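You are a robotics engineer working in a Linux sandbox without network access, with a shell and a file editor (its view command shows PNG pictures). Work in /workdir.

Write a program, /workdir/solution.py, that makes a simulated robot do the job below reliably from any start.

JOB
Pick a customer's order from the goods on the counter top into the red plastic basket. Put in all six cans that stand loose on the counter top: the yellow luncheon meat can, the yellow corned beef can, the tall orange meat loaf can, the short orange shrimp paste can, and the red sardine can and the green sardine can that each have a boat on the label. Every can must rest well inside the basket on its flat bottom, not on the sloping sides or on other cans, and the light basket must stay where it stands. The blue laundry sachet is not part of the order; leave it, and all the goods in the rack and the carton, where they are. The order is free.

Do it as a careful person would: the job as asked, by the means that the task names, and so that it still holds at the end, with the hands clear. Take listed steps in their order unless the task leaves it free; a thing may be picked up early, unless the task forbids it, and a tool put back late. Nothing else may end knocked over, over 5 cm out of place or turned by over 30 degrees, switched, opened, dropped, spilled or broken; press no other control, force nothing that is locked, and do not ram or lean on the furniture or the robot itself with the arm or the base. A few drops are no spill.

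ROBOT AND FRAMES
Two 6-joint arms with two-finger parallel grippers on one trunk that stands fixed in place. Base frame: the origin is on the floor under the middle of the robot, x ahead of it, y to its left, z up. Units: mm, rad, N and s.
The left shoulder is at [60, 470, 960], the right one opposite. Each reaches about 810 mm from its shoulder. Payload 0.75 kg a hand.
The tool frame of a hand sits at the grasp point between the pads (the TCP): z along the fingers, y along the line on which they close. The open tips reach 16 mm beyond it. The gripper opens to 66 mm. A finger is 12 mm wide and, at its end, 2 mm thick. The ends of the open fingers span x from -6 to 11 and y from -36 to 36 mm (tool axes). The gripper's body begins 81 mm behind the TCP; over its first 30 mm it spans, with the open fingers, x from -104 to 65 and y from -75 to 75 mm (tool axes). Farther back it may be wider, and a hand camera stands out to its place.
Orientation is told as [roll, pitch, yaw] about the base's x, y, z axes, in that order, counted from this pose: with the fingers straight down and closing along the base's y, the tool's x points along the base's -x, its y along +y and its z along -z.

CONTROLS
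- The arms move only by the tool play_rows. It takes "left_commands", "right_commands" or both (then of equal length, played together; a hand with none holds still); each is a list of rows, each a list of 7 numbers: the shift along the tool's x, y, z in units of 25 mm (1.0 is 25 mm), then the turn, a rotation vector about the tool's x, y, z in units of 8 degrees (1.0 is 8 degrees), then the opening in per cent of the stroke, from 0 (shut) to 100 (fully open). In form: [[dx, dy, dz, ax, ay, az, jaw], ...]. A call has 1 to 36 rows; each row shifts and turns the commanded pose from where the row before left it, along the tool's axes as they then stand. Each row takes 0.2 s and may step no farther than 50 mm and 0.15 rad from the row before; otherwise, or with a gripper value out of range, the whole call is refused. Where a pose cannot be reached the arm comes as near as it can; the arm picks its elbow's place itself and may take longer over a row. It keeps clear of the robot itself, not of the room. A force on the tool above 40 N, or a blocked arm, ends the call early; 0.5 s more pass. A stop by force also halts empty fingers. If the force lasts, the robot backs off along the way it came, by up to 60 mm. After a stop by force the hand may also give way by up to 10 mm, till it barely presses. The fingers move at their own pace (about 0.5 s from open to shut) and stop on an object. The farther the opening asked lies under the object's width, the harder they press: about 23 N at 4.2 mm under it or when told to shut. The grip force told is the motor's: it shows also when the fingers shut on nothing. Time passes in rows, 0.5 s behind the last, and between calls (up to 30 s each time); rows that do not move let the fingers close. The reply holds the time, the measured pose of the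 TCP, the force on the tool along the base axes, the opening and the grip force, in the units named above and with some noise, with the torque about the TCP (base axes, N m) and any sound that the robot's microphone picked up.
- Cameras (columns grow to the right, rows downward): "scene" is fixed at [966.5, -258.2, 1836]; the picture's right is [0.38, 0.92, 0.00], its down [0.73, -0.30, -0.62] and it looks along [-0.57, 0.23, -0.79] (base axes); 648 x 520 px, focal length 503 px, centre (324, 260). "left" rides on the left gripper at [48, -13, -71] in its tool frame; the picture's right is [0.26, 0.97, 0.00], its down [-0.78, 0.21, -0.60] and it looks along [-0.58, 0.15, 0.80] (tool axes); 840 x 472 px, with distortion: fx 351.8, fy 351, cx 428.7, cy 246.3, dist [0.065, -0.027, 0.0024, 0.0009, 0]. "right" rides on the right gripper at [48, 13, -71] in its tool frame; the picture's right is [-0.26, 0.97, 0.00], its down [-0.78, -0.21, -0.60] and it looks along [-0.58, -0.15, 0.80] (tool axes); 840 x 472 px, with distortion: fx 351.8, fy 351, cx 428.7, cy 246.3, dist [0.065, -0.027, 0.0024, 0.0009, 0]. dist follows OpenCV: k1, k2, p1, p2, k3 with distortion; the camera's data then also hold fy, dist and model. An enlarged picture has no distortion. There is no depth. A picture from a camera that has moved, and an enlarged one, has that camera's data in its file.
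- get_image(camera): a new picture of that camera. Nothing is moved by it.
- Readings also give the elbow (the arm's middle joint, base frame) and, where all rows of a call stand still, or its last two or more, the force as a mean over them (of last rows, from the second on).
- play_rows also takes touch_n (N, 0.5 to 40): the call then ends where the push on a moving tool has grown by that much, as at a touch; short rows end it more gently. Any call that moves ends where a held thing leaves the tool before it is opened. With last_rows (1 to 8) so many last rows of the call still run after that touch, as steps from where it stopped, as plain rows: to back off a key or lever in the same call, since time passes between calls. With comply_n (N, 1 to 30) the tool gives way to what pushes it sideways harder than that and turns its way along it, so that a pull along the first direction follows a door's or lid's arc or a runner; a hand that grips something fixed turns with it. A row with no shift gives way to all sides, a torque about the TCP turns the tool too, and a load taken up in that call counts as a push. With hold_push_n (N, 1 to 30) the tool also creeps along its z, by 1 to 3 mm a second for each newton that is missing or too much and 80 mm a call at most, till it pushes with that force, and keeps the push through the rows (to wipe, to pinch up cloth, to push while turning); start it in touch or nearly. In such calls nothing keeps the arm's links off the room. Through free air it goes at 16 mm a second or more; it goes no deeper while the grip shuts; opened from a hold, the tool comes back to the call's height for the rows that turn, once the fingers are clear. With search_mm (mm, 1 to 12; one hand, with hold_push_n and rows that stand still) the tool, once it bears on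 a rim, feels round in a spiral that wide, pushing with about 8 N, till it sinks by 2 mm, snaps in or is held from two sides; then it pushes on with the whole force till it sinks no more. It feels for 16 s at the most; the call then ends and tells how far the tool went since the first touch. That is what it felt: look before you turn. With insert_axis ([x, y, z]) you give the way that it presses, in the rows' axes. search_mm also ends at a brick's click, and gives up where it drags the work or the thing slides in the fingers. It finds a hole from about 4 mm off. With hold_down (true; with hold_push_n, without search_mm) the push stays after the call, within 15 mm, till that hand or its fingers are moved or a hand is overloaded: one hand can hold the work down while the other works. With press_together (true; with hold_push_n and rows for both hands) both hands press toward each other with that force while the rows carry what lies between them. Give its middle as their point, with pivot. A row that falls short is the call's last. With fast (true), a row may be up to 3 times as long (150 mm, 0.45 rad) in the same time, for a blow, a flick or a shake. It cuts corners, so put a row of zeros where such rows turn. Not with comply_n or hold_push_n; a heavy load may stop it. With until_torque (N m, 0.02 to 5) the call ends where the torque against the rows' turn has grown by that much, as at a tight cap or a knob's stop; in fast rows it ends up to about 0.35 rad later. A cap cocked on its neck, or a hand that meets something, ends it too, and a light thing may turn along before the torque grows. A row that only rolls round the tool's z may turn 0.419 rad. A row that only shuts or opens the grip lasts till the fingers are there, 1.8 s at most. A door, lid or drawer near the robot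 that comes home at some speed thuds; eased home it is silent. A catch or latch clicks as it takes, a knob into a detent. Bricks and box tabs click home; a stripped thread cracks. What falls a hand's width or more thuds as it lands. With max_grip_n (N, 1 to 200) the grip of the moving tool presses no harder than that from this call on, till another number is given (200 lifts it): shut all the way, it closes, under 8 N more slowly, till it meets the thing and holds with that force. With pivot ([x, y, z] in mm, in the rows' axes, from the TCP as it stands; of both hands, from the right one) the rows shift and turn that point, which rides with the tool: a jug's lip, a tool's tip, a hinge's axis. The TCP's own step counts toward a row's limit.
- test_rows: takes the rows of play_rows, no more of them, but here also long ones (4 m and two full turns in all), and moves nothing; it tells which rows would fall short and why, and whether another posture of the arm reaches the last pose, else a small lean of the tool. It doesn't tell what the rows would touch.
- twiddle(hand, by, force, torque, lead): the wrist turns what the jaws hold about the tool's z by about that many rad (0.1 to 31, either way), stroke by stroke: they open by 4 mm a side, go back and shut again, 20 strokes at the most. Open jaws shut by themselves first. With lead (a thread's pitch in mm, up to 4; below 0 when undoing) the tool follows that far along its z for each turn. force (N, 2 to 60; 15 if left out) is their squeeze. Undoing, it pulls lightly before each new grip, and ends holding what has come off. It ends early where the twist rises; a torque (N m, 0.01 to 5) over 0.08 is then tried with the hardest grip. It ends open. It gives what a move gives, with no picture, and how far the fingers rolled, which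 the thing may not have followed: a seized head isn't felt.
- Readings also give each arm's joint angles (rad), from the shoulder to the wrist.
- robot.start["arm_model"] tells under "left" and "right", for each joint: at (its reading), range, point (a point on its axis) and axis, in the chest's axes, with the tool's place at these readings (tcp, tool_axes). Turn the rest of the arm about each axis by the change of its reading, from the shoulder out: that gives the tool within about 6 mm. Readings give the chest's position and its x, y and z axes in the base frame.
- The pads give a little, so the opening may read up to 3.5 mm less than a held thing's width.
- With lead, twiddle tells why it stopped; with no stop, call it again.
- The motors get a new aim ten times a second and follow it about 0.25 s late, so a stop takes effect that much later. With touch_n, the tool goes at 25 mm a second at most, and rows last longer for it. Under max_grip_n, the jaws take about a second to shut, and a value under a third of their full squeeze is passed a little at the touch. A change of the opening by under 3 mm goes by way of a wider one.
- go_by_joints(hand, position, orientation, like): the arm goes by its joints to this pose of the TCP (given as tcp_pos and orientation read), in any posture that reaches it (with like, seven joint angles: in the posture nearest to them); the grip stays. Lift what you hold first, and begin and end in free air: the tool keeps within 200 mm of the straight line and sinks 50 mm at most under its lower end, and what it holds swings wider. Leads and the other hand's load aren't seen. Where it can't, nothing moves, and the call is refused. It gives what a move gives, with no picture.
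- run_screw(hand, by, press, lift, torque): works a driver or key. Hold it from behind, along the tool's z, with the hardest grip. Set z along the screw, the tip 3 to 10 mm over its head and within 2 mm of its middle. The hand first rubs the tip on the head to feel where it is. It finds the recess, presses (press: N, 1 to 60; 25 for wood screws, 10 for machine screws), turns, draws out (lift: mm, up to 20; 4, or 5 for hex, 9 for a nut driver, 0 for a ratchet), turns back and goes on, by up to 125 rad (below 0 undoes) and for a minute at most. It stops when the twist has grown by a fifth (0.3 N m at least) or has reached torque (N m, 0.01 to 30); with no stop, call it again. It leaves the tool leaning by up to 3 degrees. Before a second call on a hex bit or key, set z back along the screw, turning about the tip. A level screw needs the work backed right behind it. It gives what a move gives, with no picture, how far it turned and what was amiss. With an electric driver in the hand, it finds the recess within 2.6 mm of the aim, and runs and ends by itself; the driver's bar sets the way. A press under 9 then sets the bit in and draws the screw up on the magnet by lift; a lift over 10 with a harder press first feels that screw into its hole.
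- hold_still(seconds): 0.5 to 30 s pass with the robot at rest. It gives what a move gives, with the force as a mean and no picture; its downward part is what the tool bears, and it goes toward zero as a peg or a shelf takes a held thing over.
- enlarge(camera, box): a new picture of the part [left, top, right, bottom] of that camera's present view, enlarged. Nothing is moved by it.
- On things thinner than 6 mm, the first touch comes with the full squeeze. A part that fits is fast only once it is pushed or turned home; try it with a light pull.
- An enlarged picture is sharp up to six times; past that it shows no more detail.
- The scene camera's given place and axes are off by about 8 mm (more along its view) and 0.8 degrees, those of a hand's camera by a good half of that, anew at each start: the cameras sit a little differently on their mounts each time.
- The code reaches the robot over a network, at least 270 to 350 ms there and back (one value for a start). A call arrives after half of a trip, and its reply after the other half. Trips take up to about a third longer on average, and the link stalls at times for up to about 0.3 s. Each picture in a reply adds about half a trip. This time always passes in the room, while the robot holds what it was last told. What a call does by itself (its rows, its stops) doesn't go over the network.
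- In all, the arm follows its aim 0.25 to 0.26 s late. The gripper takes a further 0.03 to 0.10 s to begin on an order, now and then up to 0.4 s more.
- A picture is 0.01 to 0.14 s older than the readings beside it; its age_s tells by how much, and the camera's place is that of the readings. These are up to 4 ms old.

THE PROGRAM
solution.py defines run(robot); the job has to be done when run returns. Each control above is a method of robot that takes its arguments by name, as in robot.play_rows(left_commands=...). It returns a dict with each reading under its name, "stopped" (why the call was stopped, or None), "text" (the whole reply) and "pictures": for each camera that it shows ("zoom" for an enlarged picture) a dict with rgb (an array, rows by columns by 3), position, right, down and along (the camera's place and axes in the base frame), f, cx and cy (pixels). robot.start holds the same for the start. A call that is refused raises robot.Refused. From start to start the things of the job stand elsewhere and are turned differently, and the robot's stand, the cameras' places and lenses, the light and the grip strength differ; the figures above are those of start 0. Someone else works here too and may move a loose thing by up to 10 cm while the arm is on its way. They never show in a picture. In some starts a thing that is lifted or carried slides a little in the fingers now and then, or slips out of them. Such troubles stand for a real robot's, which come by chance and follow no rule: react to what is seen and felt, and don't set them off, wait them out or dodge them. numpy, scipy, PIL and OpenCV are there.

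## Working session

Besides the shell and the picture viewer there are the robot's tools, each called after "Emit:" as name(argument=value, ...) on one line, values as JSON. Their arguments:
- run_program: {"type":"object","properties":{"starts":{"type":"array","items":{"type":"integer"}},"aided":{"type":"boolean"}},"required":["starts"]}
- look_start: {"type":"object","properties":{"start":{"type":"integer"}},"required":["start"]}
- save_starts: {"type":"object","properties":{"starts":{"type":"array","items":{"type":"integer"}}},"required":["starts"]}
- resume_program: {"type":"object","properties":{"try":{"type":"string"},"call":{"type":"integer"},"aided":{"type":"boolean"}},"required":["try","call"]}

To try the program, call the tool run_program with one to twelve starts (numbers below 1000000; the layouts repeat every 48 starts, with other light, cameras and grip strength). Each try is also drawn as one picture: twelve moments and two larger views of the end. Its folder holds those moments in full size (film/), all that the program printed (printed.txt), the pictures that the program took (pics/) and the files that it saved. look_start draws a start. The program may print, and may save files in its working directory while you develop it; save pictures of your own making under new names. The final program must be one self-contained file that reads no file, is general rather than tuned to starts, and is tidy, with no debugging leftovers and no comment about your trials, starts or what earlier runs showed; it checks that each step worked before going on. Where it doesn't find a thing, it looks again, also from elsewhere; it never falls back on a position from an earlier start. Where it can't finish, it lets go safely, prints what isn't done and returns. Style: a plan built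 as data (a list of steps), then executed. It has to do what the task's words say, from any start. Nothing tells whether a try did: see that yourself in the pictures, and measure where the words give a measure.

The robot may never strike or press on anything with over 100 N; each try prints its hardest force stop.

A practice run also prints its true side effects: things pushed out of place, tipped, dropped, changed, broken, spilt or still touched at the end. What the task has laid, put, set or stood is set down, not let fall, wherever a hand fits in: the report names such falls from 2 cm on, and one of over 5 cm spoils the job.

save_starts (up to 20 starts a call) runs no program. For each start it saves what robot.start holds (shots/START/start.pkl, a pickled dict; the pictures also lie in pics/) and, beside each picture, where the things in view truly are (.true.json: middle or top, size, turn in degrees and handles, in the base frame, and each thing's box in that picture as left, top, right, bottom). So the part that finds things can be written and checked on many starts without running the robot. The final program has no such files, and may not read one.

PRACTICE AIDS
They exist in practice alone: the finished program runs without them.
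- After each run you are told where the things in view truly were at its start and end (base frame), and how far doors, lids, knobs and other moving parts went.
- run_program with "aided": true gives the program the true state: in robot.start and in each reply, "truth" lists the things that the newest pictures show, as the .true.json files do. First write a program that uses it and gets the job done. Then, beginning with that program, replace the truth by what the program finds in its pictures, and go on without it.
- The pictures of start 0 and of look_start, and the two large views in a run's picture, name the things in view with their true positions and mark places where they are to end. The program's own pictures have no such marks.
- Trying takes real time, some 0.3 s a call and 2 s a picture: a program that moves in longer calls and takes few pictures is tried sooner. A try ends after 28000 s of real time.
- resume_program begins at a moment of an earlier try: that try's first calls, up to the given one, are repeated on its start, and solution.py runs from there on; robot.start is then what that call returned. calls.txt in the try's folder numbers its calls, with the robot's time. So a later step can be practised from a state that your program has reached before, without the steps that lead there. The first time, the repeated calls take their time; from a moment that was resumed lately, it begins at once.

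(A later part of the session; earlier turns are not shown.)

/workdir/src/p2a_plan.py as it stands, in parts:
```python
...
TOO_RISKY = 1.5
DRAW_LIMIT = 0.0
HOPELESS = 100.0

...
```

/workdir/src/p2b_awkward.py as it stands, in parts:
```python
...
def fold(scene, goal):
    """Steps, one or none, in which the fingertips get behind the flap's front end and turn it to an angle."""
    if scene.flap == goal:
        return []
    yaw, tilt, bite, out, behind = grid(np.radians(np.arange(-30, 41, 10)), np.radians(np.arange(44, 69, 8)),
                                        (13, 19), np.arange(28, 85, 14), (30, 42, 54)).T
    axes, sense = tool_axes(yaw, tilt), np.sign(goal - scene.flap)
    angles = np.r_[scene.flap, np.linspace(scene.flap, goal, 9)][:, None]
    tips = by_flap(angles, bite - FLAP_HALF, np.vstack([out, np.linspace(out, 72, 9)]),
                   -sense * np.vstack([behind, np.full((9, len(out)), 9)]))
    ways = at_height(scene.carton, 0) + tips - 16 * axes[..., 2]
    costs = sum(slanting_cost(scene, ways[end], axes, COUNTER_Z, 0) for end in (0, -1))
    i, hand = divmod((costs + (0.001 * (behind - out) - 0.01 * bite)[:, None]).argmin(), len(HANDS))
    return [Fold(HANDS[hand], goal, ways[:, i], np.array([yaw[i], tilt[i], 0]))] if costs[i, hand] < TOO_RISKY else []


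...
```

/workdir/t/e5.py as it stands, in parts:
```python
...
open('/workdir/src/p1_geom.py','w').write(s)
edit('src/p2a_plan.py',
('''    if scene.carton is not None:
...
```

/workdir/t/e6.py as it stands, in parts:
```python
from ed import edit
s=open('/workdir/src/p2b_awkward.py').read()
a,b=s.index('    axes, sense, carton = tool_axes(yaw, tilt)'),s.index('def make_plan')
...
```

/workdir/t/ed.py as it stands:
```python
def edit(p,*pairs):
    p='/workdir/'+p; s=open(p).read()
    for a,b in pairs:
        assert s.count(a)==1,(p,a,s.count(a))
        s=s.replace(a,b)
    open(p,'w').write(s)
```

```bash
cd /workdir; cat src/p5*.py; cat aid.py; cat t/replay.py
```

```text
# ---------------------------------------------------------------- the job

LOOKOUTS = grid((380, 600), (50, 300, -200, 550, -450))
MOST_STEPS = 32


class Picker:
    def __init__(self, robot):
        self.rng = np.random.default_rng(0)
        self.arms = {hand: Arm(robot, hand) for hand in HANDS}
        self.eyes = Eyes(robot, self.rng)
        self.scene = None
        self.phantoms = []          # cans that the scene camera seemed to show and a hand did not find
        self.lost = 0               # how many cans a whole look round did not find

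    def look_at(self, xy, hand=None):
        """A hand's view of a place from high up; the hand is parked again."""
        arm = self.arms[hand or min(HANDS, key=lambda hand: length(xy - SHOULDER[hand][:2]))]
        try:
            arm.overlook(at_height(xy, RIM_Z), LOOK_Z)
            if self.scene and length(xy - self.scene.basket[:2]) < 1:
                return self.eyes.calibrate(arm, self.scene.basket)
            return self.eyes.level_view(arm)[0]
        finally:
            arm.park()

    def find_fixtures(self):
        """Finds the basket, the carton and the sachet, and matches both hands to the scene camera."""
        self.scene, view = None, self.eyes.scene_view()
        pose = find_basket(view, 12, self.rng)
        if pose is not None:
            self.eyes.shift[2] -= pose[3]
            view.position[2] -= pose[3]
        for xy in LOOKOUTS:
            if pose is None:
                pose = find_basket(self.look_at(xy), 5, self.rng)
        if pose is None:
            raise Trouble("the basket was not found")
        self.scene = Scene(pose[:3], [])
        views = [view] + [self.look_at(pose[:2], hand) for hand in HANDS]
        self.eyes.check_unmoved(self.scene, sharp=True)
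        common = np.mean(list(self.eyes.drift.values()), 0)
        for place in (self.eyes.shift, *(view.position for view in views)):
            place += common
        self.eyes.drift = {hand: drift - common for hand, drift in self.eyes.drift.items()}
        self.scene = Scene(pose[:3] + common, [], find_carton(views, self.rng), find_sachet(view))

    def search(self, view, sightings, phantoms=()):
        """Adds what a view shows of the cans that have not been seen for sure."""
        if self.scene.carton is not None:
            view.ignore(flap_corners(self.scene.carton, self.scene.flap)[0], ("flap", 1))
        for finder in (packed_cans, known_cans, standing_cans, lying_cans):
            sure = choose(sightings, SURE)
            kinds = set(lacking(old.can for old in sure))
            for new in finder(view, self.scene, kinds, self.rng) if kinds else ():
                if not any(new.clashes(old) for old in sure) and all(length(new.can.lid - can.lid) > 20 for can in phantoms):
                    new.score += 0.08 * len({id(old.view) for old in sightings if old.bears_out(new)})
                    sightings.append(new)

    def leads(self, sightings):
        """Places worth a closer look, the likeliest first.

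        The whole counter is looked over when a can goes missing, and again when all others are packed.
        """
        sure, seen = choose(sightings, SURE), choose(sightings, SEEN)
        kinds = lacking(old.can for old in sure)
        cans = [can for can in self.scene.cans + self.phantoms if can.kind in kinds
                and all(length(can.xy - old.can.xy) > CAN_R for old in sure)]
        cans += [new.can for new in choose(sightings, GLIMPSED)[len(sure):]]
        places = [self.scene.basket[:2] if can.in_basket else can.xy for can in cans]
        given_up = 0 if all(old.can.packed for old in seen) else self.lost
        return places + [self.scene.basket[:2], *LOOKOUTS] * (len(seen) + given_up < len(ORDER))

    def survey(self):
        """Brings the scene up to date. Where the scene camera leaves doubt, the hands look too."""
        view, sightings, visited = self.eyes.scene_view(), [], []
        before, self.scene = self.scene, self.eyes.follow_basket(view, self.scene, 5)
        views = [view]
        for hand in HANDS if self.scene is not before or self.scene.flap != LAID else ():
            with suppress(Trouble):
                views.append(self.look_at(self.scene.basket[:2], hand))
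        if self.scene.flap != LAID:
            self.scene = replace(self.scene, flap=find_flap(views, self.scene.carton))
        self.search(view, sightings, self.phantoms)
        while len(visited) < 16:
            places = [xy for xy in self.leads(sightings) if all(length(xy - old) > 45 for old in visited)]
            if not places:
                break
            visited.append(places[0])
            with suppress(Trouble):
                self.search(self.look_at(places[0]), sightings)
        cans = [new.can for new in choose(sightings, SEEN)]
        self.scene, self.lost = replace(self.scene, cans=cans), len(lacking(cans))
        if self.scene.bounds is None:
            self.scene.bounds = known_counter(self.scene)

    def approach(self, arm, move):
        """Sets the open fingers round a can, guided by the hand's camera.

        Returns the can's foot and axis, and how far it seemed to shift sideways as the hand took up its pose.
        """
        can, drift = self.scene.nearest(move.can), self.eyes.drift[arm.hand]
        arm.overlook(can.middle + drift + UP * (can.top - can.middle[2]) / 2, PARK_Z - 15)
        lid, axis = can.lid + drift, can.axis
        with suppress(NotThere):        # from here the basket or a flap may hide it
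            lid, axis = self.eyes.locate(arm, can, lid, axis, 11, least=0.5)
        first = lid
        self.eyes.check_unmoved(self.scene)

        def pose(standoff):
            angles = move.pick + (0 if can.upright else wrap(np.arctan2(axis[1], axis[0]) - move.can.lying), 0, 0)
            fingers = tool_axes(*angles)[:, 2]
            back = -fingers if move.slanting else unit(2 * UP - fingers)
            return lid - move.depth * axis + (move.shy + standoff) * back, angles

        entry, angles = pose(90 if move.slanting else 70)
        arm.go(at_height(entry[:2], max(entry[2], arm.clear_z(angles))), angles, speed=120)
        if entry[2] < arm.aim[2] - 3:
            arm.go(entry, speed=80)
        standoffs, stage = (56, 27, 0) if move.slanting else (45, 0), 0
        for attempt in range(10):
            standoff = standoffs[stage]
            with suppress(Stopped):
                arm.creep(*pose(standoff))
            lid, axis = self.eyes.locate(arm, can, lid, axis, 4 if attempt else 7)
            miss = pose(standoff)[0] - arm.place
            aside, ease = abs(dot(miss, arm.axes[:, 1])), 0.25 * attempt
            if standoff and aside < 2.5 + ease and length(miss) < 9:
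                stage += 1
            elif not standoff and aside < 3.5 + ease / 2 and length(miss) < 5.5 + ease:
                return lid - can.height * axis, axis, dot(lid - first, sideways(arm.hand, lid))
            elif aside > 9 or length(miss) > 15:
                stage = 0
        raise Trouble(f"the fingers could not be set round the {can.kind} can")

    def take(self, arm, move, foot, axis):
        arm.grip(0)
        if not arm.holds() or arm.read("grip_width") < 2 * CAN_R - 4:
            arm.grip(STROKE)
            raise Trouble(f"the fingers missed the {move.can.kind} can")
        arm.bear(foot, axis)
        if not move.drawn:
            arm.rise(arm.clear_z(arm.wish))
            self.eyes.follow_load(arm, move.can)

    def target(self, move, foot, shift):
        """The goal of a can's foot in the arm's readings. A hand that keeps its tilt keeps most of its error."""
        if move.drawn:
            return foot + move.goal.foot - move.can.foot
        kept = 0 if move.slanting or abs(shift) > 14 else 0.75 * shift
        return move.goal.foot + self.eyes.drift[move.hand] + kept * sideways(move.hand, move.goal.xy)

    def carry(self, arm, move, foot):
        """Takes the held can over the place for its foot, with its axis as it is to be there."""
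        if move.drawn:
            arm.creep(at_height(foot[:2], arm.aim[2]), speed=30)
            return
        axes = tool_axes(*move.place)
        angles = tool_angles(turning(axes @ arm.load_axis, move.goal.axis) @ axes)
        z = max(arm.clear_z(arm.wish), arm.clear_z(angles))
        arm.rise(z)
        arm.go(at_height(foot[:2], z), angles, speed=110)
        self.eyes.follow_load(arm, move.can)

    def lower(self, arm, move, foot):
        """Sets the held can down and opens; returns the can as it then stands."""
        goal = move.goal
        if not move.drawn:
            if not all(arm.sink(foot + height * UP) for height in ((96, 66, 16) if goal.in_basket else (16,))):
                raise Trouble(f"the {goal.kind} can landed on something")
            self.eyes.follow_load(arm, goal)
            if dot(arm.axes @ arm.load_axis, goal.axis) < 0.96:
                raise Trouble(f"the {goal.kind} can has turned in the fingers")
        if not arm.sink(foot - (2 if move.drawn else 6) * UP, speed=25):
            raise Trouble(f"the {goal.kind} can did not come down")
        standing = replace(goal, xy=goal.xy + (arm.place - foot)[:2])
        arm.grip(RELEASE if goal.in_basket else STROKE)
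        return standing

    def withdraw(self, arm, slanting):
        """Takes the empty hand back the way it came, and parks it."""
        if slanting:
            with suppress(Stopped):
                arm.go(arm.aim - 80 * arm.axes[:, 2], speed=60)
        persist(arm.rise, arm.clear_z(arm.wish) + 10)
        arm.opening = STROKE
        arm.park()

    def put_back(self, arm, move, foot):
        """Sets down a can that cannot go to its goal: where it came from, on a free spot, or right below."""
        rest = self.scene.swapping(move.can)
        scene = self.eyes.follow_basket(self.eyes.scene_view(sharp=False), rest, 14)
        spots = sorted(open_spots(scene, 8), key=lambda xy: length(xy - move.can.xy))
        goals = [replace(move.can, xy=xy, in_basket=False) for xy in spots[:2]]
        if scene is rest or depth_inside(scene.basket, RIM_AXES, move.can.xy) < -2 * CAN_R:
            goals.insert(0, move.can)
        for goal in (goal for goal in goals if arm.holds() and not move.drawn):
            back, place = replace(move, goal=goal, place=move.pick), foot + goal.foot - move.can.foot
            with suppress(Trouble):
                self.carry(arm, back, place)
                return self.lower(arm, back, place)
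        with suppress(Trouble):
            if arm.holds():
                arm.sink(at_height(arm.aim[:2], foot[2]), speed=25)
        return None

    def carry_out(self, move):
        """Does one move of the plan and notes where its can then is; tells whether it went as planned."""
        arm, can, foot, done = self.arms[move.hand], self.scene.nearest(move.can), None, False
        try:
            foot, axis, shift = self.approach(arm, move)
            self.take(arm, move, foot, axis)
            target = self.target(move, foot, shift)
            self.carry(arm, move, target)
            self.eyes.check_unmoved(self.scene.swapping(can))
            can, done = self.lower(arm, move, target), True
        except Trouble as trouble:
            print(f"Trouble: {trouble}.")
            if isinstance(trouble, NotThere):
                self.phantoms.append(can)
            if arm.opening or arm.holds():
                where, angles = (move.can, move.pick) if arm.opening else (move.goal, move.place)
                self.scene.snags += ((arm.hand, (where.lid - move.depth * where.axis)[:2], tool_axes(*angles)),)
            if arm.holds():
                can = self.put_back(arm, move, foot) or can
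            if not arm.opening:
                can = replace(can, xy=arm.place[:2], in_basket=False)
                arm.grip(STROKE)
        self.scene = self.scene.swapping(move.can, can)
        self.withdraw(arm, move.slanting and arm.tcp[2] < arm.clear_z(arm.wish) - 10)
        return done

    def turn_flap(self, step):
        """Does one fold of the plan. The flap counts as raised till a survey shows its angle."""
        arm, way = self.arms[step.hand], step.way + self.eyes.drift[step.hand]
        entry, done = way[0] - 90 * tool_axes(*step.angles)[:, 2], False
        self.scene = replace(self.scene, flap=RAISED)
        try:
            arm.go(at_height(entry[:2], max(entry[2], arm.clear_z(step.angles))), step.angles, speed=120)
            arm.grip(0)
            for place in (entry, *way):
                arm.creep(place, speed=60)
            done = True
        except Trouble as trouble:
            print(f"Trouble: {trouble}.")
            self.scene.snags += ((arm.hand, step.way[0, :2], tool_axes(*step.angles)),)
        self.withdraw(arm, arm.opening == 0)
        return done

    def work(self):
        for arm in self.arms.values():
            arm.park()
        persist(self.find_fixtures)
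        self.survey()
        plan, foreseen = [], None
        for steps_left in range(MOST_STEPS, 0, -1):
            if steps_left < 3:
                plan, foreseen = fold(self.scene, LAID), self.scene
            elif not plan or not self.scene.matches(foreseen):
                plan, foreseen = make_plan(self.scene, self.rng), self.scene
            if not plan:
                break
            step = plan.pop(0)
            if self.carry_out(step) if isinstance(step, Move) else self.turn_flap(step):
                foreseen = step.outcome(foreseen)
            else:
                plan = []
            self.survey()

    def report(self):
        cans = self.scene.cans if self.scene else []
        for kind in lacking(cans):
            print(f"Not done: the {kind} can was not found.")
        for can in (can for can in cans if not can.packed):
            print(f"Not done: the {can.kind} can could not be stood in the basket.")
        if self.scene and self.scene.flap != LAID:
            print("Not done: the carton's flap could not be laid back.")


def run(robot):
    picker = Picker(robot)
    try:
        picker.work()
    except (Trouble, robot.Refused) as trouble:
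        print(f"Given up: {trouble}.")
    picker.report()
import sys, pickle, numpy as np, dev
sys.path.insert(0,'/workdir')
import main as M
np.set_printoptions(suppress=True,precision=1,linewidth=200)
class Spy:
    def __init__(s,robot):
        s.robot=robot; s.start=robot.start; s.Refused=robot.Refused; s.n=0; s.log=[]; s.things={}; s.notes=[]; s.locs=[]; s.sachet=None; s.absorb(robot.start); s.tag=''; s.t=0
    def absorb(s,r):
        T=r.get('truth',[]); b=[t for t in T if t['name']=='plastic basket']
        if b: s.things['basket']=b[0]
        c=dev.carton_of(T)
        for t in T:
            if 'sachet' in t['name'] and abs(t['centre'][2]-925)<8 and t['centre'][1]<250: s.sachet=t
        if c is not None: s.things['carton']=c
        for t in T:
            if t['name'].endswith(' can') and 'fish' not in t['name']:
                n=t['name']
                if n.startswith('boat'):
                    if 'red' not in s.things and t['centre'][1]>s.things['basket']['centre'][1]: n='red'
                    elif 'green' not in s.things and t['centre'][1]<s.things['basket']['centre'][1]: n='green'
                    else:
                        two=[u for u in T if u['name']==t['name']]
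                        d=lambda u,k: np.linalg.norm(np.array(u['centre'])-s.things[k]['centre']) if k in s.things else 1e4
                        n=min(('red','green'),key=lambda k:d(t,k))
                        if len(two)==2:
                            o=[u for u in two if u is not t][0]
                            if d(o,n)<d(t,n): n='green' if n=='red' else 'red'
                s.things[n]=t
    def __getattr__(s,name):
        def f(**k):
            r=getattr(s.robot,name)(**k); s.n+=1; s.absorb(r); s.t=r.get('time',s.t)
            e={a:b for a,b in r.items() if a not in('pictures','text','truth')}
            s.log.append(dict(n=s.n,call=name,args=k,reply=e,things=dict(s.things),tag=s.tag,sachet=s.sachet,truth=r.get('truth') if r.get('pictures') else None,pics={c:{a:b for a,b in p.items() if a!='rgb'} for c,p in r.get('pictures',{}).items()}))
            if r.get('stopped') or any('out of reach' in k for k in r): log('   STOP',s.n,r.get('stopped'),[(k,r[k]) for k in r if 'out of reach' in k])
            snd=[l for l in r['text'].split('\n') if 'sound' in l or 'heard' in l]
            if snd: log('   SOUND',s.n,snd)
            return r
        return f
    def save(s): pickle.dump(s.log,open('log.pkl','wb')); pickle.dump(s.locs,open('locs.pkl','wb'))
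def cans(spy): return {n:t for n,t in spy.things.items() if n not in('basket','carton')}

import time, traceback
def log(*a): print(*a,file=open('notes.txt','a'))
SPY=None
def desc(c): return '%s%s%s%s'%(c.kind,np.round(c.xy).astype(int).tolist(),'P' if c.packed else 'B' if c.in_basket else '','' if c.upright else ' lying %.0f%s'%(np.degrees(c.lying),'!' if c.ends_known else '?'))
def truth_of(can,near=None):
    C=[(n,t) for n,t in cans(SPY).items() if dev.KIND.get(n,n)==can.kind]
    if not C: return None
    xy=can.xy if near is None else near
    return min(C,key=lambda nt:np.linalg.norm(np.array(nt[1]['centre'][:2])-xy))[1]
def wrap(cls,name,before=None,after=None,tag=None):
    f=getattr(cls,name)
    def g(*a,**k):
        old=SPY.tag
        if tag: SPY.tag=tag(*a,**k) if callable(tag) else tag
        if before: before(*a,**k)
        try: r=f(*a,**k)
        finally: SPY.tag=old
        if after: after(r,*a,**k)
        return r
    setattr(cls,name,g)
def install():
    _ff=M.find_flap
    M.print=lambda *a: (log('!!',SPY.n,*a),print(*a))
    def after_survey(r,p):
        out=[]
        for c in p.scene.cans:
            t=truth_of(c); out.append(desc(c)+('' if t is None else ' e%.0f'%np.linalg.norm(np.array(t['centre'][:2])-c.xy)+(' TILT%.0f'%t['tilt'] if t['tilt']>3 else '')))
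        log('SURVEY',SPY.n,'t%.0f cpu%.0f'%(SPY.t,time.process_time()),'; '.join(out),'| scores',LAST.get('choose'))
    wrap(M.Picker,'survey',after=after_survey,tag='survey')
    def after_choose(r,s,least):
        if least==M.SEEN: LAST['choose']=[round(float(n.score),2) for n in r]
    wrap(M,'choose',after=after_choose)
    def after_fix(r,p):
        b=SPY.things.get('basket'); sc=p.scene
        log('FIX',SPY.n,'basket',sc.basket[:2],'%.0f'%np.degrees(sc.basket[2]),None if b is None else (np.array(b['centre'][:2]),b['yaw']),'carton',sc.carton,SPY.things.get('carton'),'sachet',sc.sachet,'shift',p.eyes.shift,'drift',p.eyes.drift,'twist',[np.degrees(a.offsets) for a in p.arms.values()])
    wrap(M.Picker,'find_fixtures',after=after_fix,tag='fix')
    wrap(M.Picker,'look_at',before=lambda p,xy,hand=None:log('  look_at',SPY.n,xy,hand),tag='look')
    def before_move(p,m):
        LAST['move']=m; k=LAST['k']=LAST.get('k',-1)+1
        if INJECT: inject(p,m,k)
        log('MOVE',SPY.n,'t%.0f'%SPY.t,m.hand,desc(m.can),np.degrees(m.pick),'->',desc(m.goal),np.degrees(m.place),'depth',m.depth,m.shy,'slant'*m.slanting,'drawn'*m.drawn)
    wrap(M.Picker,'carry_out',before=before_move)
    def after_pin(r,view,can,lid,axis,doubt,sway,rng): LAST['pin']=(r,lid,axis); LAST.setdefault('pins',[]).append(r)
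    wrap(M,'pinpoint',after=after_pin)
    def after_loc(r,e,arm,can,lid,axis,doubt,least=0):
        t=truth_of(can); l,a=r; c=max(p[2] for p in LAST['pins']); yaw=arm.wish[0]
        log('   loc',SPY.n,'d%d clear %.2f'%(doubt,c),'moved',l-lid,'lid-tcp',np.r_[M.turned((l-arm.place)[:2],-yaw),(l-arm.place)[2]],'err',arm.place-arm.aim,'' if t is None else ('seen-true',l-a*can.height/2-t['centre']))
    def before_loc(e,arm,can,lid,axis,doubt,least=0):
        LAST['pins']=[]; SPY.locs.append(dict(n=SPY.n+1,hand=arm.hand,mount=e.mounts[arm.hand],axes=arm.axes,tcp=arm.tcp,w=arm.read('grip_width'),can=M.replace(can),lid=lid,axis=axis,doubt=doubt))
    wrap(M.Eyes,'locate',before=before_loc,after=after_loc,tag='locate')
    _loc=M.Eyes.locate
    def late(e,arm,can,lid,axis,doubt,least=0.36):
        l,a=_loc(e,arm,can,lid,axis,doubt,least)
        if doubt==11 and 'late' in LAST:
            d=LAST.pop('late'); l=l+np.r_[d,0]; log('## INJECT late',d)
        return l,a
    M.Eyes.locate=late
    def late_basket(p,arm,move,foot):
        if INJECT and LAST.get('k') in (3,9) and move.goal.in_basket and LAST.get('done')!=LAST['k']:
            LAST['done']=LAST['k']; sc=p.scene; d=RNG.uniform(20,80)*M.heading(RNG.uniform(0,7)); log('## INJECT basket belief while carrying',d)
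            sc.basket=sc.basket+np.r_[d,0]
            for o in sc.cans:
                if o.in_basket: o.xy=o.xy+d
    wrap(M.Picker,'carry',before=late_basket)
    def after_fb(r,e,view,scene,slack):
        if r is not scene: log('   basket moved',SPY.n,slack,r.basket-scene.basket,np.degrees(r.basket[2]))
    wrap(M.Eyes,'follow_basket',after=after_fb)
    def before_load(e,arm,can): LAST['point']=arm.point.copy()
    def after_load(r,e,arm,can):
        (l,a,c),l0,a0=LAST['pin']; t=truth_of(can,arm.place[:2]); d=(l-can.height*a)-(l0-can.height*a0)
        log('   load',SPY.n,'clear %.2f'%c,'foot moved',d,'axis',np.degrees(a-a0),'TAKEN' if (arm.point!=LAST['point']).any() else '','err',arm.place-arm.aim,'w',arm.read('grip_width'),'' if t is None else ('true-read',np.array(t['centre'])-M.UP*can.height/2-arm.place,'tilt',t['tilt']))
    wrap(M.Eyes,'follow_load',before=before_load,after=after_load,tag='load')
    def before_grip(arm,opening):
        if opening: log('   open',SPY.n,'place',arm.place,'err',arm.place-arm.aim,'F',arm.read('contact_force'))
    def after_grip(r,arm,opening):
        if not opening: log('   shut',SPY.n,'w',arm.read('grip_width'),'F',arm.read('contact_force'))
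    wrap(M.Arm,'grip',before=before_grip,after=after_grip)
    def after_plan(r,scene,rng): log('PLAN',SPY.n,'cpu%.0f'%time.process_time(),[(m.hand[0],m.can.kind,desc(m.goal)) if isinstance(m,M.Move) else ('fold',m.flap) for m in r])
    wrap(M,'make_plan',after=after_plan)
    def flap_truth():
        for e in SPY.log[::-1]:
            for t in e['truth'] or ():
                if t['name']=='sardine carton right flap': return 'true flap %.1f deg, pivot %s (call %d)'%(180-t['now'],t['pivot'],e['n'])
    wrap(M.Picker,'turn_flap',before=lambda p,f:log('FOLD',SPY.n,f.hand,f.flap,np.degrees(f.angles),f.way[[0,-1]].tolist() and f.way[0],f.way[-1],flap_truth()),tag='fold')
    wrap(M,'find_flap',after=lambda r,views,c:log('   flap seen %.1f'%np.degrees(r),'alone',[round(float(np.degrees(_ff([v],c))),1) for v in views],flap_truth()))
    def verdict(p):
        b=SPY.things.get('basket')
        if b:
            b=np.array([*b['centre'][:2],np.radians(b['yaw'])])
            log('END t%.0f calls %d cpu %.0f'%(SPY.t,SPY.n,time.process_time()),[(dev.KIND.get(n,n),round(float(M.depth_inside(b,M.FLOOR_AXES,np.array(t['centre'][:2])))-27,1),t['tilt'],t['foot_top_z'][0]) for n,t in cans(SPY).items()])
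    wrap(M.Picker,'report',before=verdict)
LAST={}
import os
INJECT=os.path.exists('/workdir/inject.on')
RNG=np.random.default_rng()
def inject(p,m,k):
    sc=p.scene; c=sc.nearest(m.can); rest=sc.swapping(c)
    def free(far):
        D=far*M.heading(RNG.uniform(0,7,40)); g=M.clearance(rest,M.at_height(c.xy+D,M.RIM_Z))
        ok=(g>55)&(M.depth_inside(sc.basket,M.RIM_AXES,c.xy+D)<0)
        return D[ok.argmax()] if ok.any() else D[g.argmax()]
    if k in(0,2,6) and not c.in_basket:
        d=free({0:RNG.uniform(50,100),2:RNG.uniform(15,45),6:RNG.uniform(25,70)}[k]); xy=c.xy+d; c.xy=xy; m.can=M.replace(m.can,xy=xy); log('## INJECT can belief',d)
    if k in(4,8):
        LAST['late']=free(RNG.uniform(15,60))
    if k==5:
        d=RNG.uniform(20,80)*M.heading(RNG.uniform(0,7)); log('## INJECT basket belief',d)
        sc.basket=sc.basket+np.r_[d,0]
        for o in sc.cans:
            if o.in_basket: o.xy=o.xy+d
        if m.goal.in_basket: m.goal=M.replace(m.goal,xy=m.goal.xy+d)
def run(robot):
    global SPY
    SPY=Spy(robot); install()
    try: M.run(SPY)
    except Exception:
        log(traceback.format_exc()); raise
    finally: SPY.save()
"""replays an aided log through main.py as far as the calls agree, and keeps the views that were searched"""
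import sys; sys.path.insert(0,'/workdir')
from vis import *
class End(Exception): pass
class Fake:
    class Refused(Exception): pass
    def __init__(s,run):
        s.L=pickle.load(open(f'/workdir/{run}/log.pkl','rb')); s.i=0
        s.F=iter([f for f in sorted(glob.glob(f'/workdir/{run}/pics/*.png'),key=lambda f:int(f.split('/')[-1].split('_')[0])) if '/000_' not in f])
        S=pickle.load(open(f'/workdir/shots/{int(run.split("start")[1])}/start.pkl','rb')); s.start=S
    def __getattr__(s,name):
        def f(**k):
            if s.i>=len(s.L) or s.L[s.i]['call']!=name: raise End
            e=s.L[s.i]; s.i+=1; r=dict(e['reply']); r['pictures']={}
            for c,p in e['pics'].items(): s.file=next(s.F); r['pictures'][c]={**p,'rgb':np.array(Image.open(s.file).convert('RGB'))}
            return r
        return f
def first_views(run):
    f=f'/workdir/{run}/first.pkl'
    if not os.path.exists(f):
        R=Fake(run); p=M.Picker(R); V=[]; search=p.search
        def spy(view,sightings,phantoms=()):
            V.append((R.file,view.position.copy(),view.axes.copy(),view.lens.copy(),np.float16(view.rgb),{k:m.copy() for k,m in view.maps.items() if not k[1]})); search(view,sightings,phantoms)
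        p.search=spy
        try:
            for a in p.arms.values(): a.park()
            p.find_fixtures(); sc=M.replace(p.scene); p.survey()
        except End: pass
        pickle.dump((V,sc.basket,sc.carton),open(f,'wb'))
    V,b,c=pickle.load(open(f,'rb')); out=[]
    for file,pos,axes,lens,rgb,maps in V:
        v=M.View.__new__(M.View); v.position,v.axes,v.lens,v.rgb,v.maps,v.file=pos,axes,lens,np.float32(rgb),maps,file.split('/')[-1]; out.append(v)
    return out,M.Scene(b,[],c)
if __name__=='__main__':
    run='runs/'+sys.argv[1]; true=np.array(eval(sys.argv[2]),float); V,sc=first_views(run); ims=[]
    for v in V:
        v.ignore(M.flap_corners(sc.carton)[0],('flap',1))
        S=sorted(M.standing_cans(v,sc,{'red'},rng),key=lambda s:-s.score)
        near=[s for s in S if M.length(s.can.xy-true)<15]
        pose,val=M.best_fit(3,lambda xy,b:M.can_score(v,M.Can('red',xy),b),true,(4,4),v.scale(np.r_[true,980]),rng)
        can=M.Can('red',pose); sh=M.CanShape(v,can.lid,can.axis,can.height); parts=[]
        sh.along_outline(lambda c:parts.append((round(float(v.edge(c,.6)),2),round(float(v.colour('flap',c,0)),2))) or 0)
        print(v.file,'found',near and round(near[0].score,2),'others',[(s.can.xy.round().tolist(),round(s.score,2)) for s in S if s not in near][:2],'| at truth',pose-true,'edge %.2f label %.2f red %.2f'%(val,M.label_score(v,can),v.colour('red',sh.label(),.6)),parts)
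        k=3; im=canvas(v,k); drawcan(im,v,can.lid,can.axis,can.height,(0,255,255),k); q=M.flap_corners(sc.carton)[0]; draw(im,v,q[[0,1,2,3,0]],(255,255,0),k)
        p=v.pixels(can.middle[None])[0]*k; X,Y=int(np.clip(p.real-200,0,im.shape[1]-400)),int(np.clip(p.imag-200,0,im.shape[0]-400)); ims.append(im[Y:Y+400,X:X+400])
    sheet(ims,4)
```

```bash
cd /workdir; cp -r src src_034; cd t; python - <<'E'
from ed import edit
edit('src/p2a_plan.py',("DRAW_LIMIT = 0.0\n","DRAW_LIMIT = 0.5            # beyond this cost the flap is raised rather than a can drawn out from under it\n"))
edit('src/p2b_awkward.py',("np.full((9, len(out)), 9)","np.full((9, len(out)), 13)"))
E
cd ..; sh build.sh; cd t; for a in '034_start47 (625,216)' '034_start45 (661,249)' '034_start43 (607,224)'; do set -- $a; echo $1; python replay.py $1 "$2"; done; cat ../runs/034_start47/notes.txt | head -60
```

```text
034_start47
034_zoom.png found [] others [([485.0, -297.0], np.float64(0.59)), ([392.0, -182.0], np.float64(0.53))] | at truth [2.8 1.6] edge 0.23 label 0.15 red 0.57 [(-0.0, 1.0), (-0.0, 1.0), (0.04, 0.0), (0.29, 0.64), (0.27, 0.24)]
037_left.png found 0.32 others [([609.0, 244.0], np.float64(0.27)), ([653.0, 251.0], np.float64(0.22))] | at truth [-1.1  1.6] edge 0.25 label 0.07 red 0.25 [(-0.0, 1.0), (-0.0, 1.0), (0.77, 0.15), (-0.0, 1.0), (0.08, 0.82)]
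043_left.png found 0.5 others [([392.0, -185.0], np.float64(0.5)), ([598.0, -133.0], np.float64(0.34))] | at truth [ 1.  -3.5] edge 0.40 label 0.10 red 0.32 [(-0.0, 1.0), (-0.0, 1.0), (0.85, 0.0), (0.22, 0.64), (0.19, 0.73)]
034_start45
034_zoom.png found 0.79 others [([434.0, 497.0], np.float64(0.61)), ([342.0, 330.0], np.float64(0.55))] | at truth [7.5 2. ] edge 0.64 label 0.15 red 0.53 [(-0.0, 1.0), (0.31, 0.41), (0.79, 0.0), (0.48, 0.27), (0.48, 0.18)]
034_start43
034_zoom.png found 0.59 others [([285.0, -167.0], np.float64(0.52)), ([333.0, 399.0], np.float64(0.49))] | at truth [-5.1  4.4] edge 0.44 label 0.15 red 0.44 [(-0.0, 1.0), (-0.0, 1.0), (0.76, 0.0), (0.34, 0.55), (0.22, 0.64)]
037_left.png found 0.53 others [([586.0, 248.0], np.float64(0.39)), ([589.0, 222.0], np.float64(0.28))] | at truth [-2.   5.2] edge 0.43 label 0.11 red 0.33 [(-0.0, 1.0), (-0.0, 1.0), (0.78, 0.0), (0.12, 0.73), (0.4, 0.45)]
  look_at 11 [531.4  53.3] left
  look_at 15 [531.4  53.3] right
FIX 24 basket [527.8  54.4] 182 (array([530.,  57.]), -178.0) carton [652.  397.2] [655. 400.] sachet [705.4 -49.2] shift [-3.6  1.1  4.1] drift {'left': array([-0.9, -2.8,  0. ]), 'right': array([0.9, 2.8, 0. ])} twist [array([-1.4, -0.2, -1.1]), array([0.2, 0.2, 0.3])]
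  look_at 29 [641.6 232.9] None
  look_at 33 [527.8  54.4] None
SURVEY 37 t93 cpu48 short[634, -187] e1; orange[485, -297] e2; yellow[372, 370] e8; green[392, -182] e2; yellow[353, 240] e3; red[626, 212] e4 | scores [0.88, 0.84, 0.75, 0.73, 0.65, 0.5]
PLAN 37 cpu83 [('r', 'short', 'short[380, -80]'), ('l', 'short', 'short[546, 6]P'), ('l', 'yellow', 'yellow[609, 36]P'), ('l', 'yellow', 'yellow[573, 96]P'), ('r', 'orange', 'orange[510, 87]P'), ('r', 'green', 'green[480, 21]P')]
MOVE 37 t93 right short[634, -187] [30. 41.  0.] -> short[380, -80] [ 0. 41.  0.] depth 14.0 0.0  
   loc 39 d11 clear 0.74 moved [ 0.1 -0.9 -3. ] lid-tcp [ 117.8   -1.7 -133.2] err [-1.5  0.1 -0.8] ('seen-true', array([ 0.2,  1.2, -3. ]))
   loc 44 d7 clear 0.83 moved [-0.7 -0.1  2.9] lid-tcp [  9.3   1.5 -26.2] err [-0.6 -0.2 -2.1] ('seen-true', array([-0.6,  1.1, -0. ]))
   loc 46 d4 clear 0.73 moved [-0.1 -0.2  0.6] lid-tcp [-0.   1.  15.9] err [-0.2 -1.3 -3.4] ('seen-true', array([-0.8,  0.9,  0.5]))
   shut 47 w 52.8 F [-4.5 -2.4  3.9]
   load 49 clear 0.83 foot moved [ 0.4  0.2 -0.5] axis [-0.   0.1  0. ]  err [-0.9 -0.2  1.7] w 52.8 ('true-read', array([ 1.4, -0.8, -0.5]), 'tilt', 1)
   load 51 clear 0.80 foot moved [ 0.2 -0.  -0.6] axis [0.1 0.1 0. ]  err [-0.1  0.7  2.6] w 52.8 ('true-read', array([ 1.3, -1.6, -1.7]), 'tilt', 1)
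   load 54 clear 0.80 foot moved [ 0.2 -0.  -0.6] axis [ 0.2 -0.  -0. ]  err [-0.7  1.1  3. ] w 52.8 ('true-read', array([ 0.7, -1.2, -2.5]), 'tilt', 0)
   open 55 place [383.4 -75.6 921.6] err [ 1.9  2.6 10.6] F [-0.5  4.  13.8]
  look_at 66 [626.1 212.5] None
SURVEY 70 t203 cpu118 orange[484, -297] e2; yellow[372, 371] e7; short[383, -77] e1; green[392, -182] e2; yellow[353, 240] e3; red[626, 216] e1 | scores [0.94, 0.85, 0.85, 0.81, 0.75, 0.53]
MOVE 70 t203 left short[380, -80] [-30.  47.   0.] -> short[546, 6]P [-60.  47.   0.] depth 14.0 0.0  
   loc 72 d11 clear 0.66 moved [-1.3 -3.3 -1.8] lid-tcp [ 119.2   -2.4 -130.5] err [-0.4 -0.1 -2.4] ('seen-true', array([-2.5, -6.4, -1.8]))
   loc 77 d7 clear 0.73 moved [-2.5  0.1  2.5] lid-tcp [ 10.5   0.2 -26.4] err [-0.8  0.3 -3.2] ('seen-true', array([-4.7, -6.7,  0.6]))
   loc 79 d4 clear 0.74 moved [ 0.3 -0.1  0.3] lid-tcp [-0.3  0.6 13.6] err [-0.7 -0.2 -2.5] ('seen-true', array([-4.8, -6.6,  0.9]))
   shut 80 w 52.5 F [-1.4  3.3  4.3]
   load 82 clear 0.75 foot moved [ 1.9 -0.4 -0.3] axis [ 0.1  0.4 -0. ]  err [ 0.  -0.4  2.1] w 52.5 ('true-read', array([ 4.7,  6.8, -1.8]), 'tilt', 1)
   load 84 clear 0.75 foot moved [ 0.2 -0.4 -0.4] axis [0.4 0.2 0. ]  err [-0.   1.4  2.3] w 52.5 ('true-read', array([ 2.8,  6.4, -0.6]), 'tilt', 0)
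   load 89 clear 0.71 foot moved [ 2.1 -3.  -0.5] axis [ 0.1  0.5 -0. ]  err [ 0.4 -0.2  1.8] w 52.5 ('true-read', array([ 3.8,  5.5, -2.1]), 'tilt', 0)
   open 90 place [546.1  -0.5 923.3] err [ 2.4 -2.9  8. ] F [ 13.7 -12.4  12.9]
  look_at 101 [625.6 215.9] None
SURVEY 105 t289 cpu151 orange[484, -297] e2; yellow[372, 371] e7; green[392, -182] e2; yellow[353, 240] e3; short[550, 6]P e1; red[624, 218] e3 | scores [0.94, 0.85, 0.83, 0.75, 0.66, 0.53]
PLAN 105 cpu171 [('l', 'yellow', 'yellow[609, 39]P'), ('l', 'yellow', 'yellow[573, 99]P'), ('r', 'orange', 'orange[510, 87]P'), ('r', 'green', 'green[480, 21]P')]
MOVE 105 t289 left yellow[353, 240] [-20.  53.   0.] -> yellow[609, 39]P [-20.  53.   0.] depth 14.0 0.0  
   loc 107 d11 clear 0.72 moved [ 1.2  0.3 -1.3] lid-tcp [ 87.7   3.4 -99.5] err [-3.1 -0.5  0.7] ('seen-true', array([ 0.6, -5.5, -1.6]))
   loc 112 d7 clear 0.75 moved [-3.6 -1.1  2.4] lid-tcp [ 11.    0.3 -26.3] err [-1.9 -0.4  1.6] ('seen-true', array([-2.8, -7.2,  0.8]))
   loc 114 d4 clear 0.79 moved [ 0.4 -0.3 -0.3] lid-tcp [-0.5 -0.5 12.5] err [-0.9 -0.2  2.9] ('seen-true', array([-2.8, -7.2,  0.6]))
   shut 115 w 52.2 F [1.8 1.3 5. ]
   load 117 clear 0.91 foot moved [ 0.4 -0.5 -0.3] axis [ 0.2  0.4 -0. ]  err [-1.4  0.5  1.3] w 52.2 ('true-read', array([ 1.8,  6.3, -0.9]), 'tilt', 1)
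   load 119 clear 1.00 foot moved [ 1.5 -1.  -4.7] axis [-0.4  0.7 -0.1] TAKEN err [-3.4  1.2  1.3] w 52.2 ('true-read', array([ 1.6,  8.5, -0.4]), 'tilt', 6)
   load 124 clear 0.95 foot moved [ 6.6 -0.8  0.6] axis [-1.8  1.  -0. ]  err [-0.1  0.2 -0.3] w 52.2 ('true-read', array([ 5.2,  8.1, -1.6]), 'tilt', 1)
   open 125 place [608.2  35.9 924.5] err [1.3 1.7 7.2] F [ 24.8 -22.4   1.7]
  look_at 135 [624.  218.3] None
SURVEY 139 t392 cpu203 orange[484, -297] e2; yellow[613, 43]P e1; yellow[372, 371] e7; green[392, -182] e2; short[548, 5]P e2; red[619, 220] e8 | scores [0.95, 0.88, 0.88, 0.83, 0.65, 0.55]
PLAN 139 cpu219 [('l', 'yellow', 'yellow[573, 96]P'), ('r', 'orange', 'orange[513, 81]P'), ('r', 'green', 'green[480, 21]P')]
MOVE 139 t392 left yellow[372, 371] [-10.  53.   0.] -> yellow[573, 96]P [10. 53.  0.] depth 14.0 0.0  
   loc 141 d11 clear 0.75 moved [ 4.   5.1 -1.1] lid-tcp [  90.4    6.8 -100.6] err [-3.4  0.3  2. ] ('seen-true', array([ 2.7, -5.2, -1.3]))
   loc 146 d7 clear 0.74 moved [-3.  -0.4  2.3] lid-tcp [  9.8  -0.3 -25.7] err [-0.9  0.1  1.8] ('seen-true', array([ 0.1, -5.9,  1. ]))
   loc 148 d4 clear 0.77 moved [ 0.7 -0.9  0.5] lid-tcp [-0.6 -1.5 15. ] err [0.5 0.6 1.3] ('seen-true', array([ 0.7, -6.9,  1.5]))
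   shut 149 w 52.3 F [-0.8 -2.5  4.4]
   load 151 clear 0.80 foot moved [ 0.1 -0.7  0.1] axis [ 0.1  0.5 -0. ]  err [ 0.5 -0.6  3.9] w 52.3 ('true-read', array([-2.2,  5.3, -1.2]), 'tilt', 1)
   load 153 clear 0.79 foot moved [ 0.6 -0.5  0.2] axis [-0.2  0.5 -0. ]  err [-0.5 -0.6 -0. ] w 52.3 ('true-read', array([-0.8,  6.6, -2.8]), 'tilt', 2)
   load 158 clear 0.88 foot moved [-1.7 -0.9 -0.3] axis [ 0.2  0.9 -0. ]  err [-1.1 -0.9 -5.5] w 52.3 ('true-read', array([ 1.8,  8. , -1.6]), 'tilt', 1)
   open 159 place [573.9  93.6 924.3] err [1.4 0.7 2.3] F [  8.5 -11.4   9.5]
  look_at 169 [618.8 220.2] None
SURVEY 173 t489 cpu246 orange[484, -297] e2; yellow[575, 101]P e1; yellow[613, 44]P e0; green[392, -182] e2; short[547, 5]P e2; red[623, 219] e3 | scores [0.94, 0.94, 0.92, 0.83, 0.65, 0.55]
PLAN 173 cpu256 [('r', 'orange', 'orange[519, 78]P'), ('r', 'green', 'green[480, 21]P')]
MOVE 173 t489 right orange[484, -297] [10. 53.  0.] -> orange[519, 78]P [40. 53.  0.] depth 14.0 0.0  
   loc 175 d11 clear 0.74 moved [ 0.5 -1.6 -1.6] lid-tcp [  86.8   -4.3 -100.2] err [-2.9  1.7  1.1] ('seen-true', array([-0.3,  1.6, -1.8]))
   loc 180 d7 clear 0.75 moved [ 0.8 -1.8  2.7] lid-tcp [ 14.6  -2.5 -26.4] err [-0.6 -1.2  1.1] ('seen-true', array([1.1, 0.1, 0.8]))
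   loc 182 d4 clear 0.74 moved [1.3 0.3 0.5] lid-tcp [ 1.2 -3.2 14.7] err [-1.1  2.   0.9] ('seen-true', array([2.2, 0.3, 1.4]))
   shut 183 w 52.7 F [-1.3 -0.6  4. ]
   load 185 clear 0.83 foot moved [ 0.8 -0.6 -0.1] axis [-0.1  0.4 -0. ]  err [-1.5  0.3  3.2] w 52.7 ('true-read', array([-1.7, -0.9, -1.6]), 'tilt', 1)
```

```bash
cd /workdir; ls runs | tr '\n' ' '; echo; ls runs/*/log.pkl | wc -l; nproc; free -g; cat vis.py; cat dev.py | head -60
```

```text
003_start0 004_start5 005_start11 006_start0 007_start8 008_start10 008_start14 008_start2 008_start9 009_start18 009_start21 009_start24 010_start18 010_start21 011_start21 012_start10 012_start14 013_start10 014_start14 015_start0 015_start1 015_start11 015_start12 015_start13 015_start16 015_start17 015_start19 015_start4 015_start5 015_start6 015_start8 016_start4 017_start1 017_start14 017_start15 017_start2 017_start20 017_start34 017_start5 017_start7 018_start0 018_start1 018_start10 018_start12 018_start14 018_start15 018_start3 018_start7 019_start15 020_start15 020_start34 020_start50 020_start53 020_start54 020_start56 020_start57 020_start68 021_start11 021_start13 022_start15 022_start16 022_start17 022_start18 022_start19 022_start21 022_start22 022_start23 023_start17 023_start19 023_start24 023_start25 023_start26 023_start27 023_start28 023_start31 024_start28 024_start29 024_start30 024_start32 024_start33 024_start35 025_start28 025_start32 025_start50 025_start55 025_start57 026_start49 026_start51 026_start53 026_start55 026_start58 026_start62 026_start74 027_start48 027_start52 027_start53 027_start54 027_start56 027_start60 027_start63 028_start123465 028_start250045 028_start31028 028_start480002 028_start654354 028_start777755 028_start90016 028_start999957 029_start14425 029_start19227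 029_start24029 029_start4822 029_start9623 030_start36 030_start37 030_start38 030_start39 030_start40 030_start41 031_start42 031_start43 031_start44 031_start45 031_start46 031_start47 033_start47 034_start43 034_start45 034_start47 034_start7 
94
2
               total        used        free      shared  buff/cache   available
Mem:               3           0           3           0           0           3
Swap:              0           0           0
import sys,glob,pickle,json,numpy as np,cv2
sys.path.insert(0,'/workdir')
import main as M, lib, dev
from PIL import Image
from scipy.spatial.transform import Rotation as Rot
np.set_printoptions(suppress=True,precision=1,linewidth=200)
rng=np.random.default_rng(0)
_bal=M.View.balance
def _keep(s,rgb):
    g=_bal(s,rgb); s.rgb=np.float32(rgb*g); return g
M.View.balance=_keep
def canvas(v,k=1): return cv2.resize((255*np.clip(v.rgb,0,1)**0.75).astype(np.uint8),None,fx=k,fy=k,interpolation=cv2.INTER_CUBIC)
def draw(im,v,pts,col,k=1):
    p=v.pixels(np.asarray(pts,float)).ravel(); uv=np.clip(np.c_[p.real,p.imag],-5000,5000); lib.draw(im,uv,col,k,False)
def drawcan(im,v,lid,axis,h,col,k=1):
    s=M.CanShape(v,np.array(lid,float),np.array(axis,float),h)
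    s.along_outline(lambda c:draw(im,v,c,col,k) or 0)
def sheet(ims,cols,out='/workdir/v/a.png',scale=1):
    h=max(i.shape[0] for i in ims); w=max(i.shape[1] for i in ims); rows=-(-len(ims)//cols); S=np.zeros((h*rows,w*cols,3),np.uint8)
    for n,i in enumerate(ims): S[n//cols*h:n//cols*h+i.shape[0],n%cols*w:n%cols*w+i.shape[1]]=i
    Image.fromarray(cv2.resize(S,None,fx=scale,fy=scale,interpolation=cv2.INTER_AREA)).save(out)
def shots(run):
    """log entries with their picture files"""
    L=pickle.load(open(f'/workdir/{run}/log.pkl','rb')); F=[f for f in sorted(glob.glob(f'/workdir/{run}/pics/*.png'),key=lambda f:int(f.split('/')[-1].split('_')[0])) if '/000_' not in f]
    last={}
    for e in L:
        last={**last,**e['reply']}; e['reply']=last
    E=[e for e in L if e['pics']]
    assert len(E)==len(F),(len(E),len(F))
    for e,f in zip(E,F): e['file']=f
    return E
def tool(r,h): return np.array(r[h+'_tcp_pos']),Rot.from_euler('xyz',r[h+'_orientation']).as_matrix()@np.diag([-1.,1,-1])

def stitched(E4):
    P=[lib.load(e['file']) for e in E4]
    return {**P[0],'rgb':np.vstack([np.hstack([p['rgb'] for p in P[:2]]),np.hstack([p['rgb'] for p in P[2:]])])}
def surveys(run):
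    E=[e for e in shots(run) if e['tag']=='survey']
    return [E[i:i+4] for i in range(0,len(E),4)]
def scene_of(e):
    b=e['things']['basket']; b=np.array([*b['centre'][:2],np.radians(b['yaw'])]); out=[]
    for n,t in e['things'].items():
        if n in('basket','carton') or t['centre'][2]<900: continue
        xy=np.array(t['centre'][:2]); c=M.Can(dev.KIND.get(n,n),xy,in_basket=bool(M.depth_inside(b,M.FLOOR_AXES,xy)>0)); c.t=t; out.append(c)
    c=e["things"].get("carton"); return M.Scene(b,out,None if c is None else np.array(c[:2]))
RUNS=[f'runs/015_start{s}' for s in (0,1,4,5,6,8,11,12,13,16,17,19)]
def stitched(E4):
    import os
    P=[lib.load(e['file']) for e in E4]; whole=lib.load(os.path.dirname(E4[0]['file'])+'/000_scene.png')['rgb']; T=[]
    for p,e in zip(P,E4):
        l,t,r,b=e['args']['box']; T.append(p['rgb']*np.median((whole[t:b,l:r]+1.)/(p['rgb'][::2,::2]+1.)))
    return {**P[0],'rgb':np.vstack([np.hstack(T[:2]),np.hstack(T[2:])])}
import os
def mounts(run):
    f=f'/workdir/{run}/mounts.pkl'
    if not os.path.exists(f):
        s=int(run.split('start')[1]); S=pickle.load(open(f'/workdir/shots/{s%48}/start.pkl','rb')); out={}
        for h in M.HANDS:
            v=M.View(S['pictures'][h]); p,T=tool(S,h); v.position=(v.position-p)@T; v.axes=v.axes@T
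            sh,sc=M.best_fit(3,lambda t,b:M.finger_score(v,t,b),np.zeros(3),[6,6,6],3.5,rng); out[h]=(v.position+sh,v.axes,sh,sc)
        pickle.dump(out,open(f,'wb'))
    return pickle.load(open(f,'rb'))
def handview(run,e,twist=np.eye(3),**k):
    h=list(e['pics'])[0]; v=M.View(lib.load(e['file']),**k); p,T=tool(e['reply'],h); T=T@twist; m=mounts(run)[h]
    v.position,v.axes=p+T@m[0],m[1]@T.T
    for f in M.finger_edges(e['reply'][h+'_grip_width'],62): v.ignore(p+f.reshape(-1,3)@T.T)
    return h,v,p,T
def twists(run):
    f=f'/workdir/{run}/twists.pkl'
    if not os.path.exists(f):
        sys.path.insert(0,'/workdir/t'); import reg; out={}
        for e in shots(run):
            if e['tag']=='calibrate':
                h,v,p,T=handview(run,e); w,_,_=reg.manhattan(v); out[h]=M.rotation(np.radians(w)@T)
        pickle.dump(out,open(f,'wb'))
    return pickle.load(open(f,'rb'))
def truecan(e):
    n=e['tag'].split(' ',1)[1]; t=e['things'][n]; c=M.Can(dev.KIND.get(n,n),np.array(t['centre'][:2])); return c,np.array(t['centre'])+M.UP*c.height/2,t
import json, numpy as np
KIND={'luncheon meat can':'yellow','corned beef can':'yellow','meat loaf can':'orange','shrimp paste can':'short'}
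def carton_of(things):
    for t in things:
        if t['name']=='sardine carton': return np.array(t["centre"][:2])
        if t['name']=='sardine carton front flap': return np.array([t['centre'][0]+112,t["centre"][1]])
        if t['name']=='card drawer': return np.array([t['centre'][0]+257,t["centre"][1]-32])
CARTON={0:(805,400),4:(805,400),5:(755,400),8:(755,400)}
def true_scene(M,s):
    allt=sum((json.load(open(f'/workdir/shots/{s}/pics/000_{c}.true.json'))['things'] for c in ('scene','left','right')),[])
    b=[t for t in allt if t['name']=='plastic basket'][0]
    cans={(t['name'],*t['centre'][:2]) for t in allt if t['name'].endswith(' can') and 'fish' not in t['name']}
    cs=[M.Can(KIND.get(n,'red' if y>b['centre'][1] else 'green'),np.array([x,y])) for n,x,y in sorted(cans)]
    car=carton_of(allt)
    if car is None and s in CARTON: car=np.array(CARTON[s],float)
    return M.Scene(np.array([*b['centre'][:2],np.radians(b['yaw'])]),cs,car)
```

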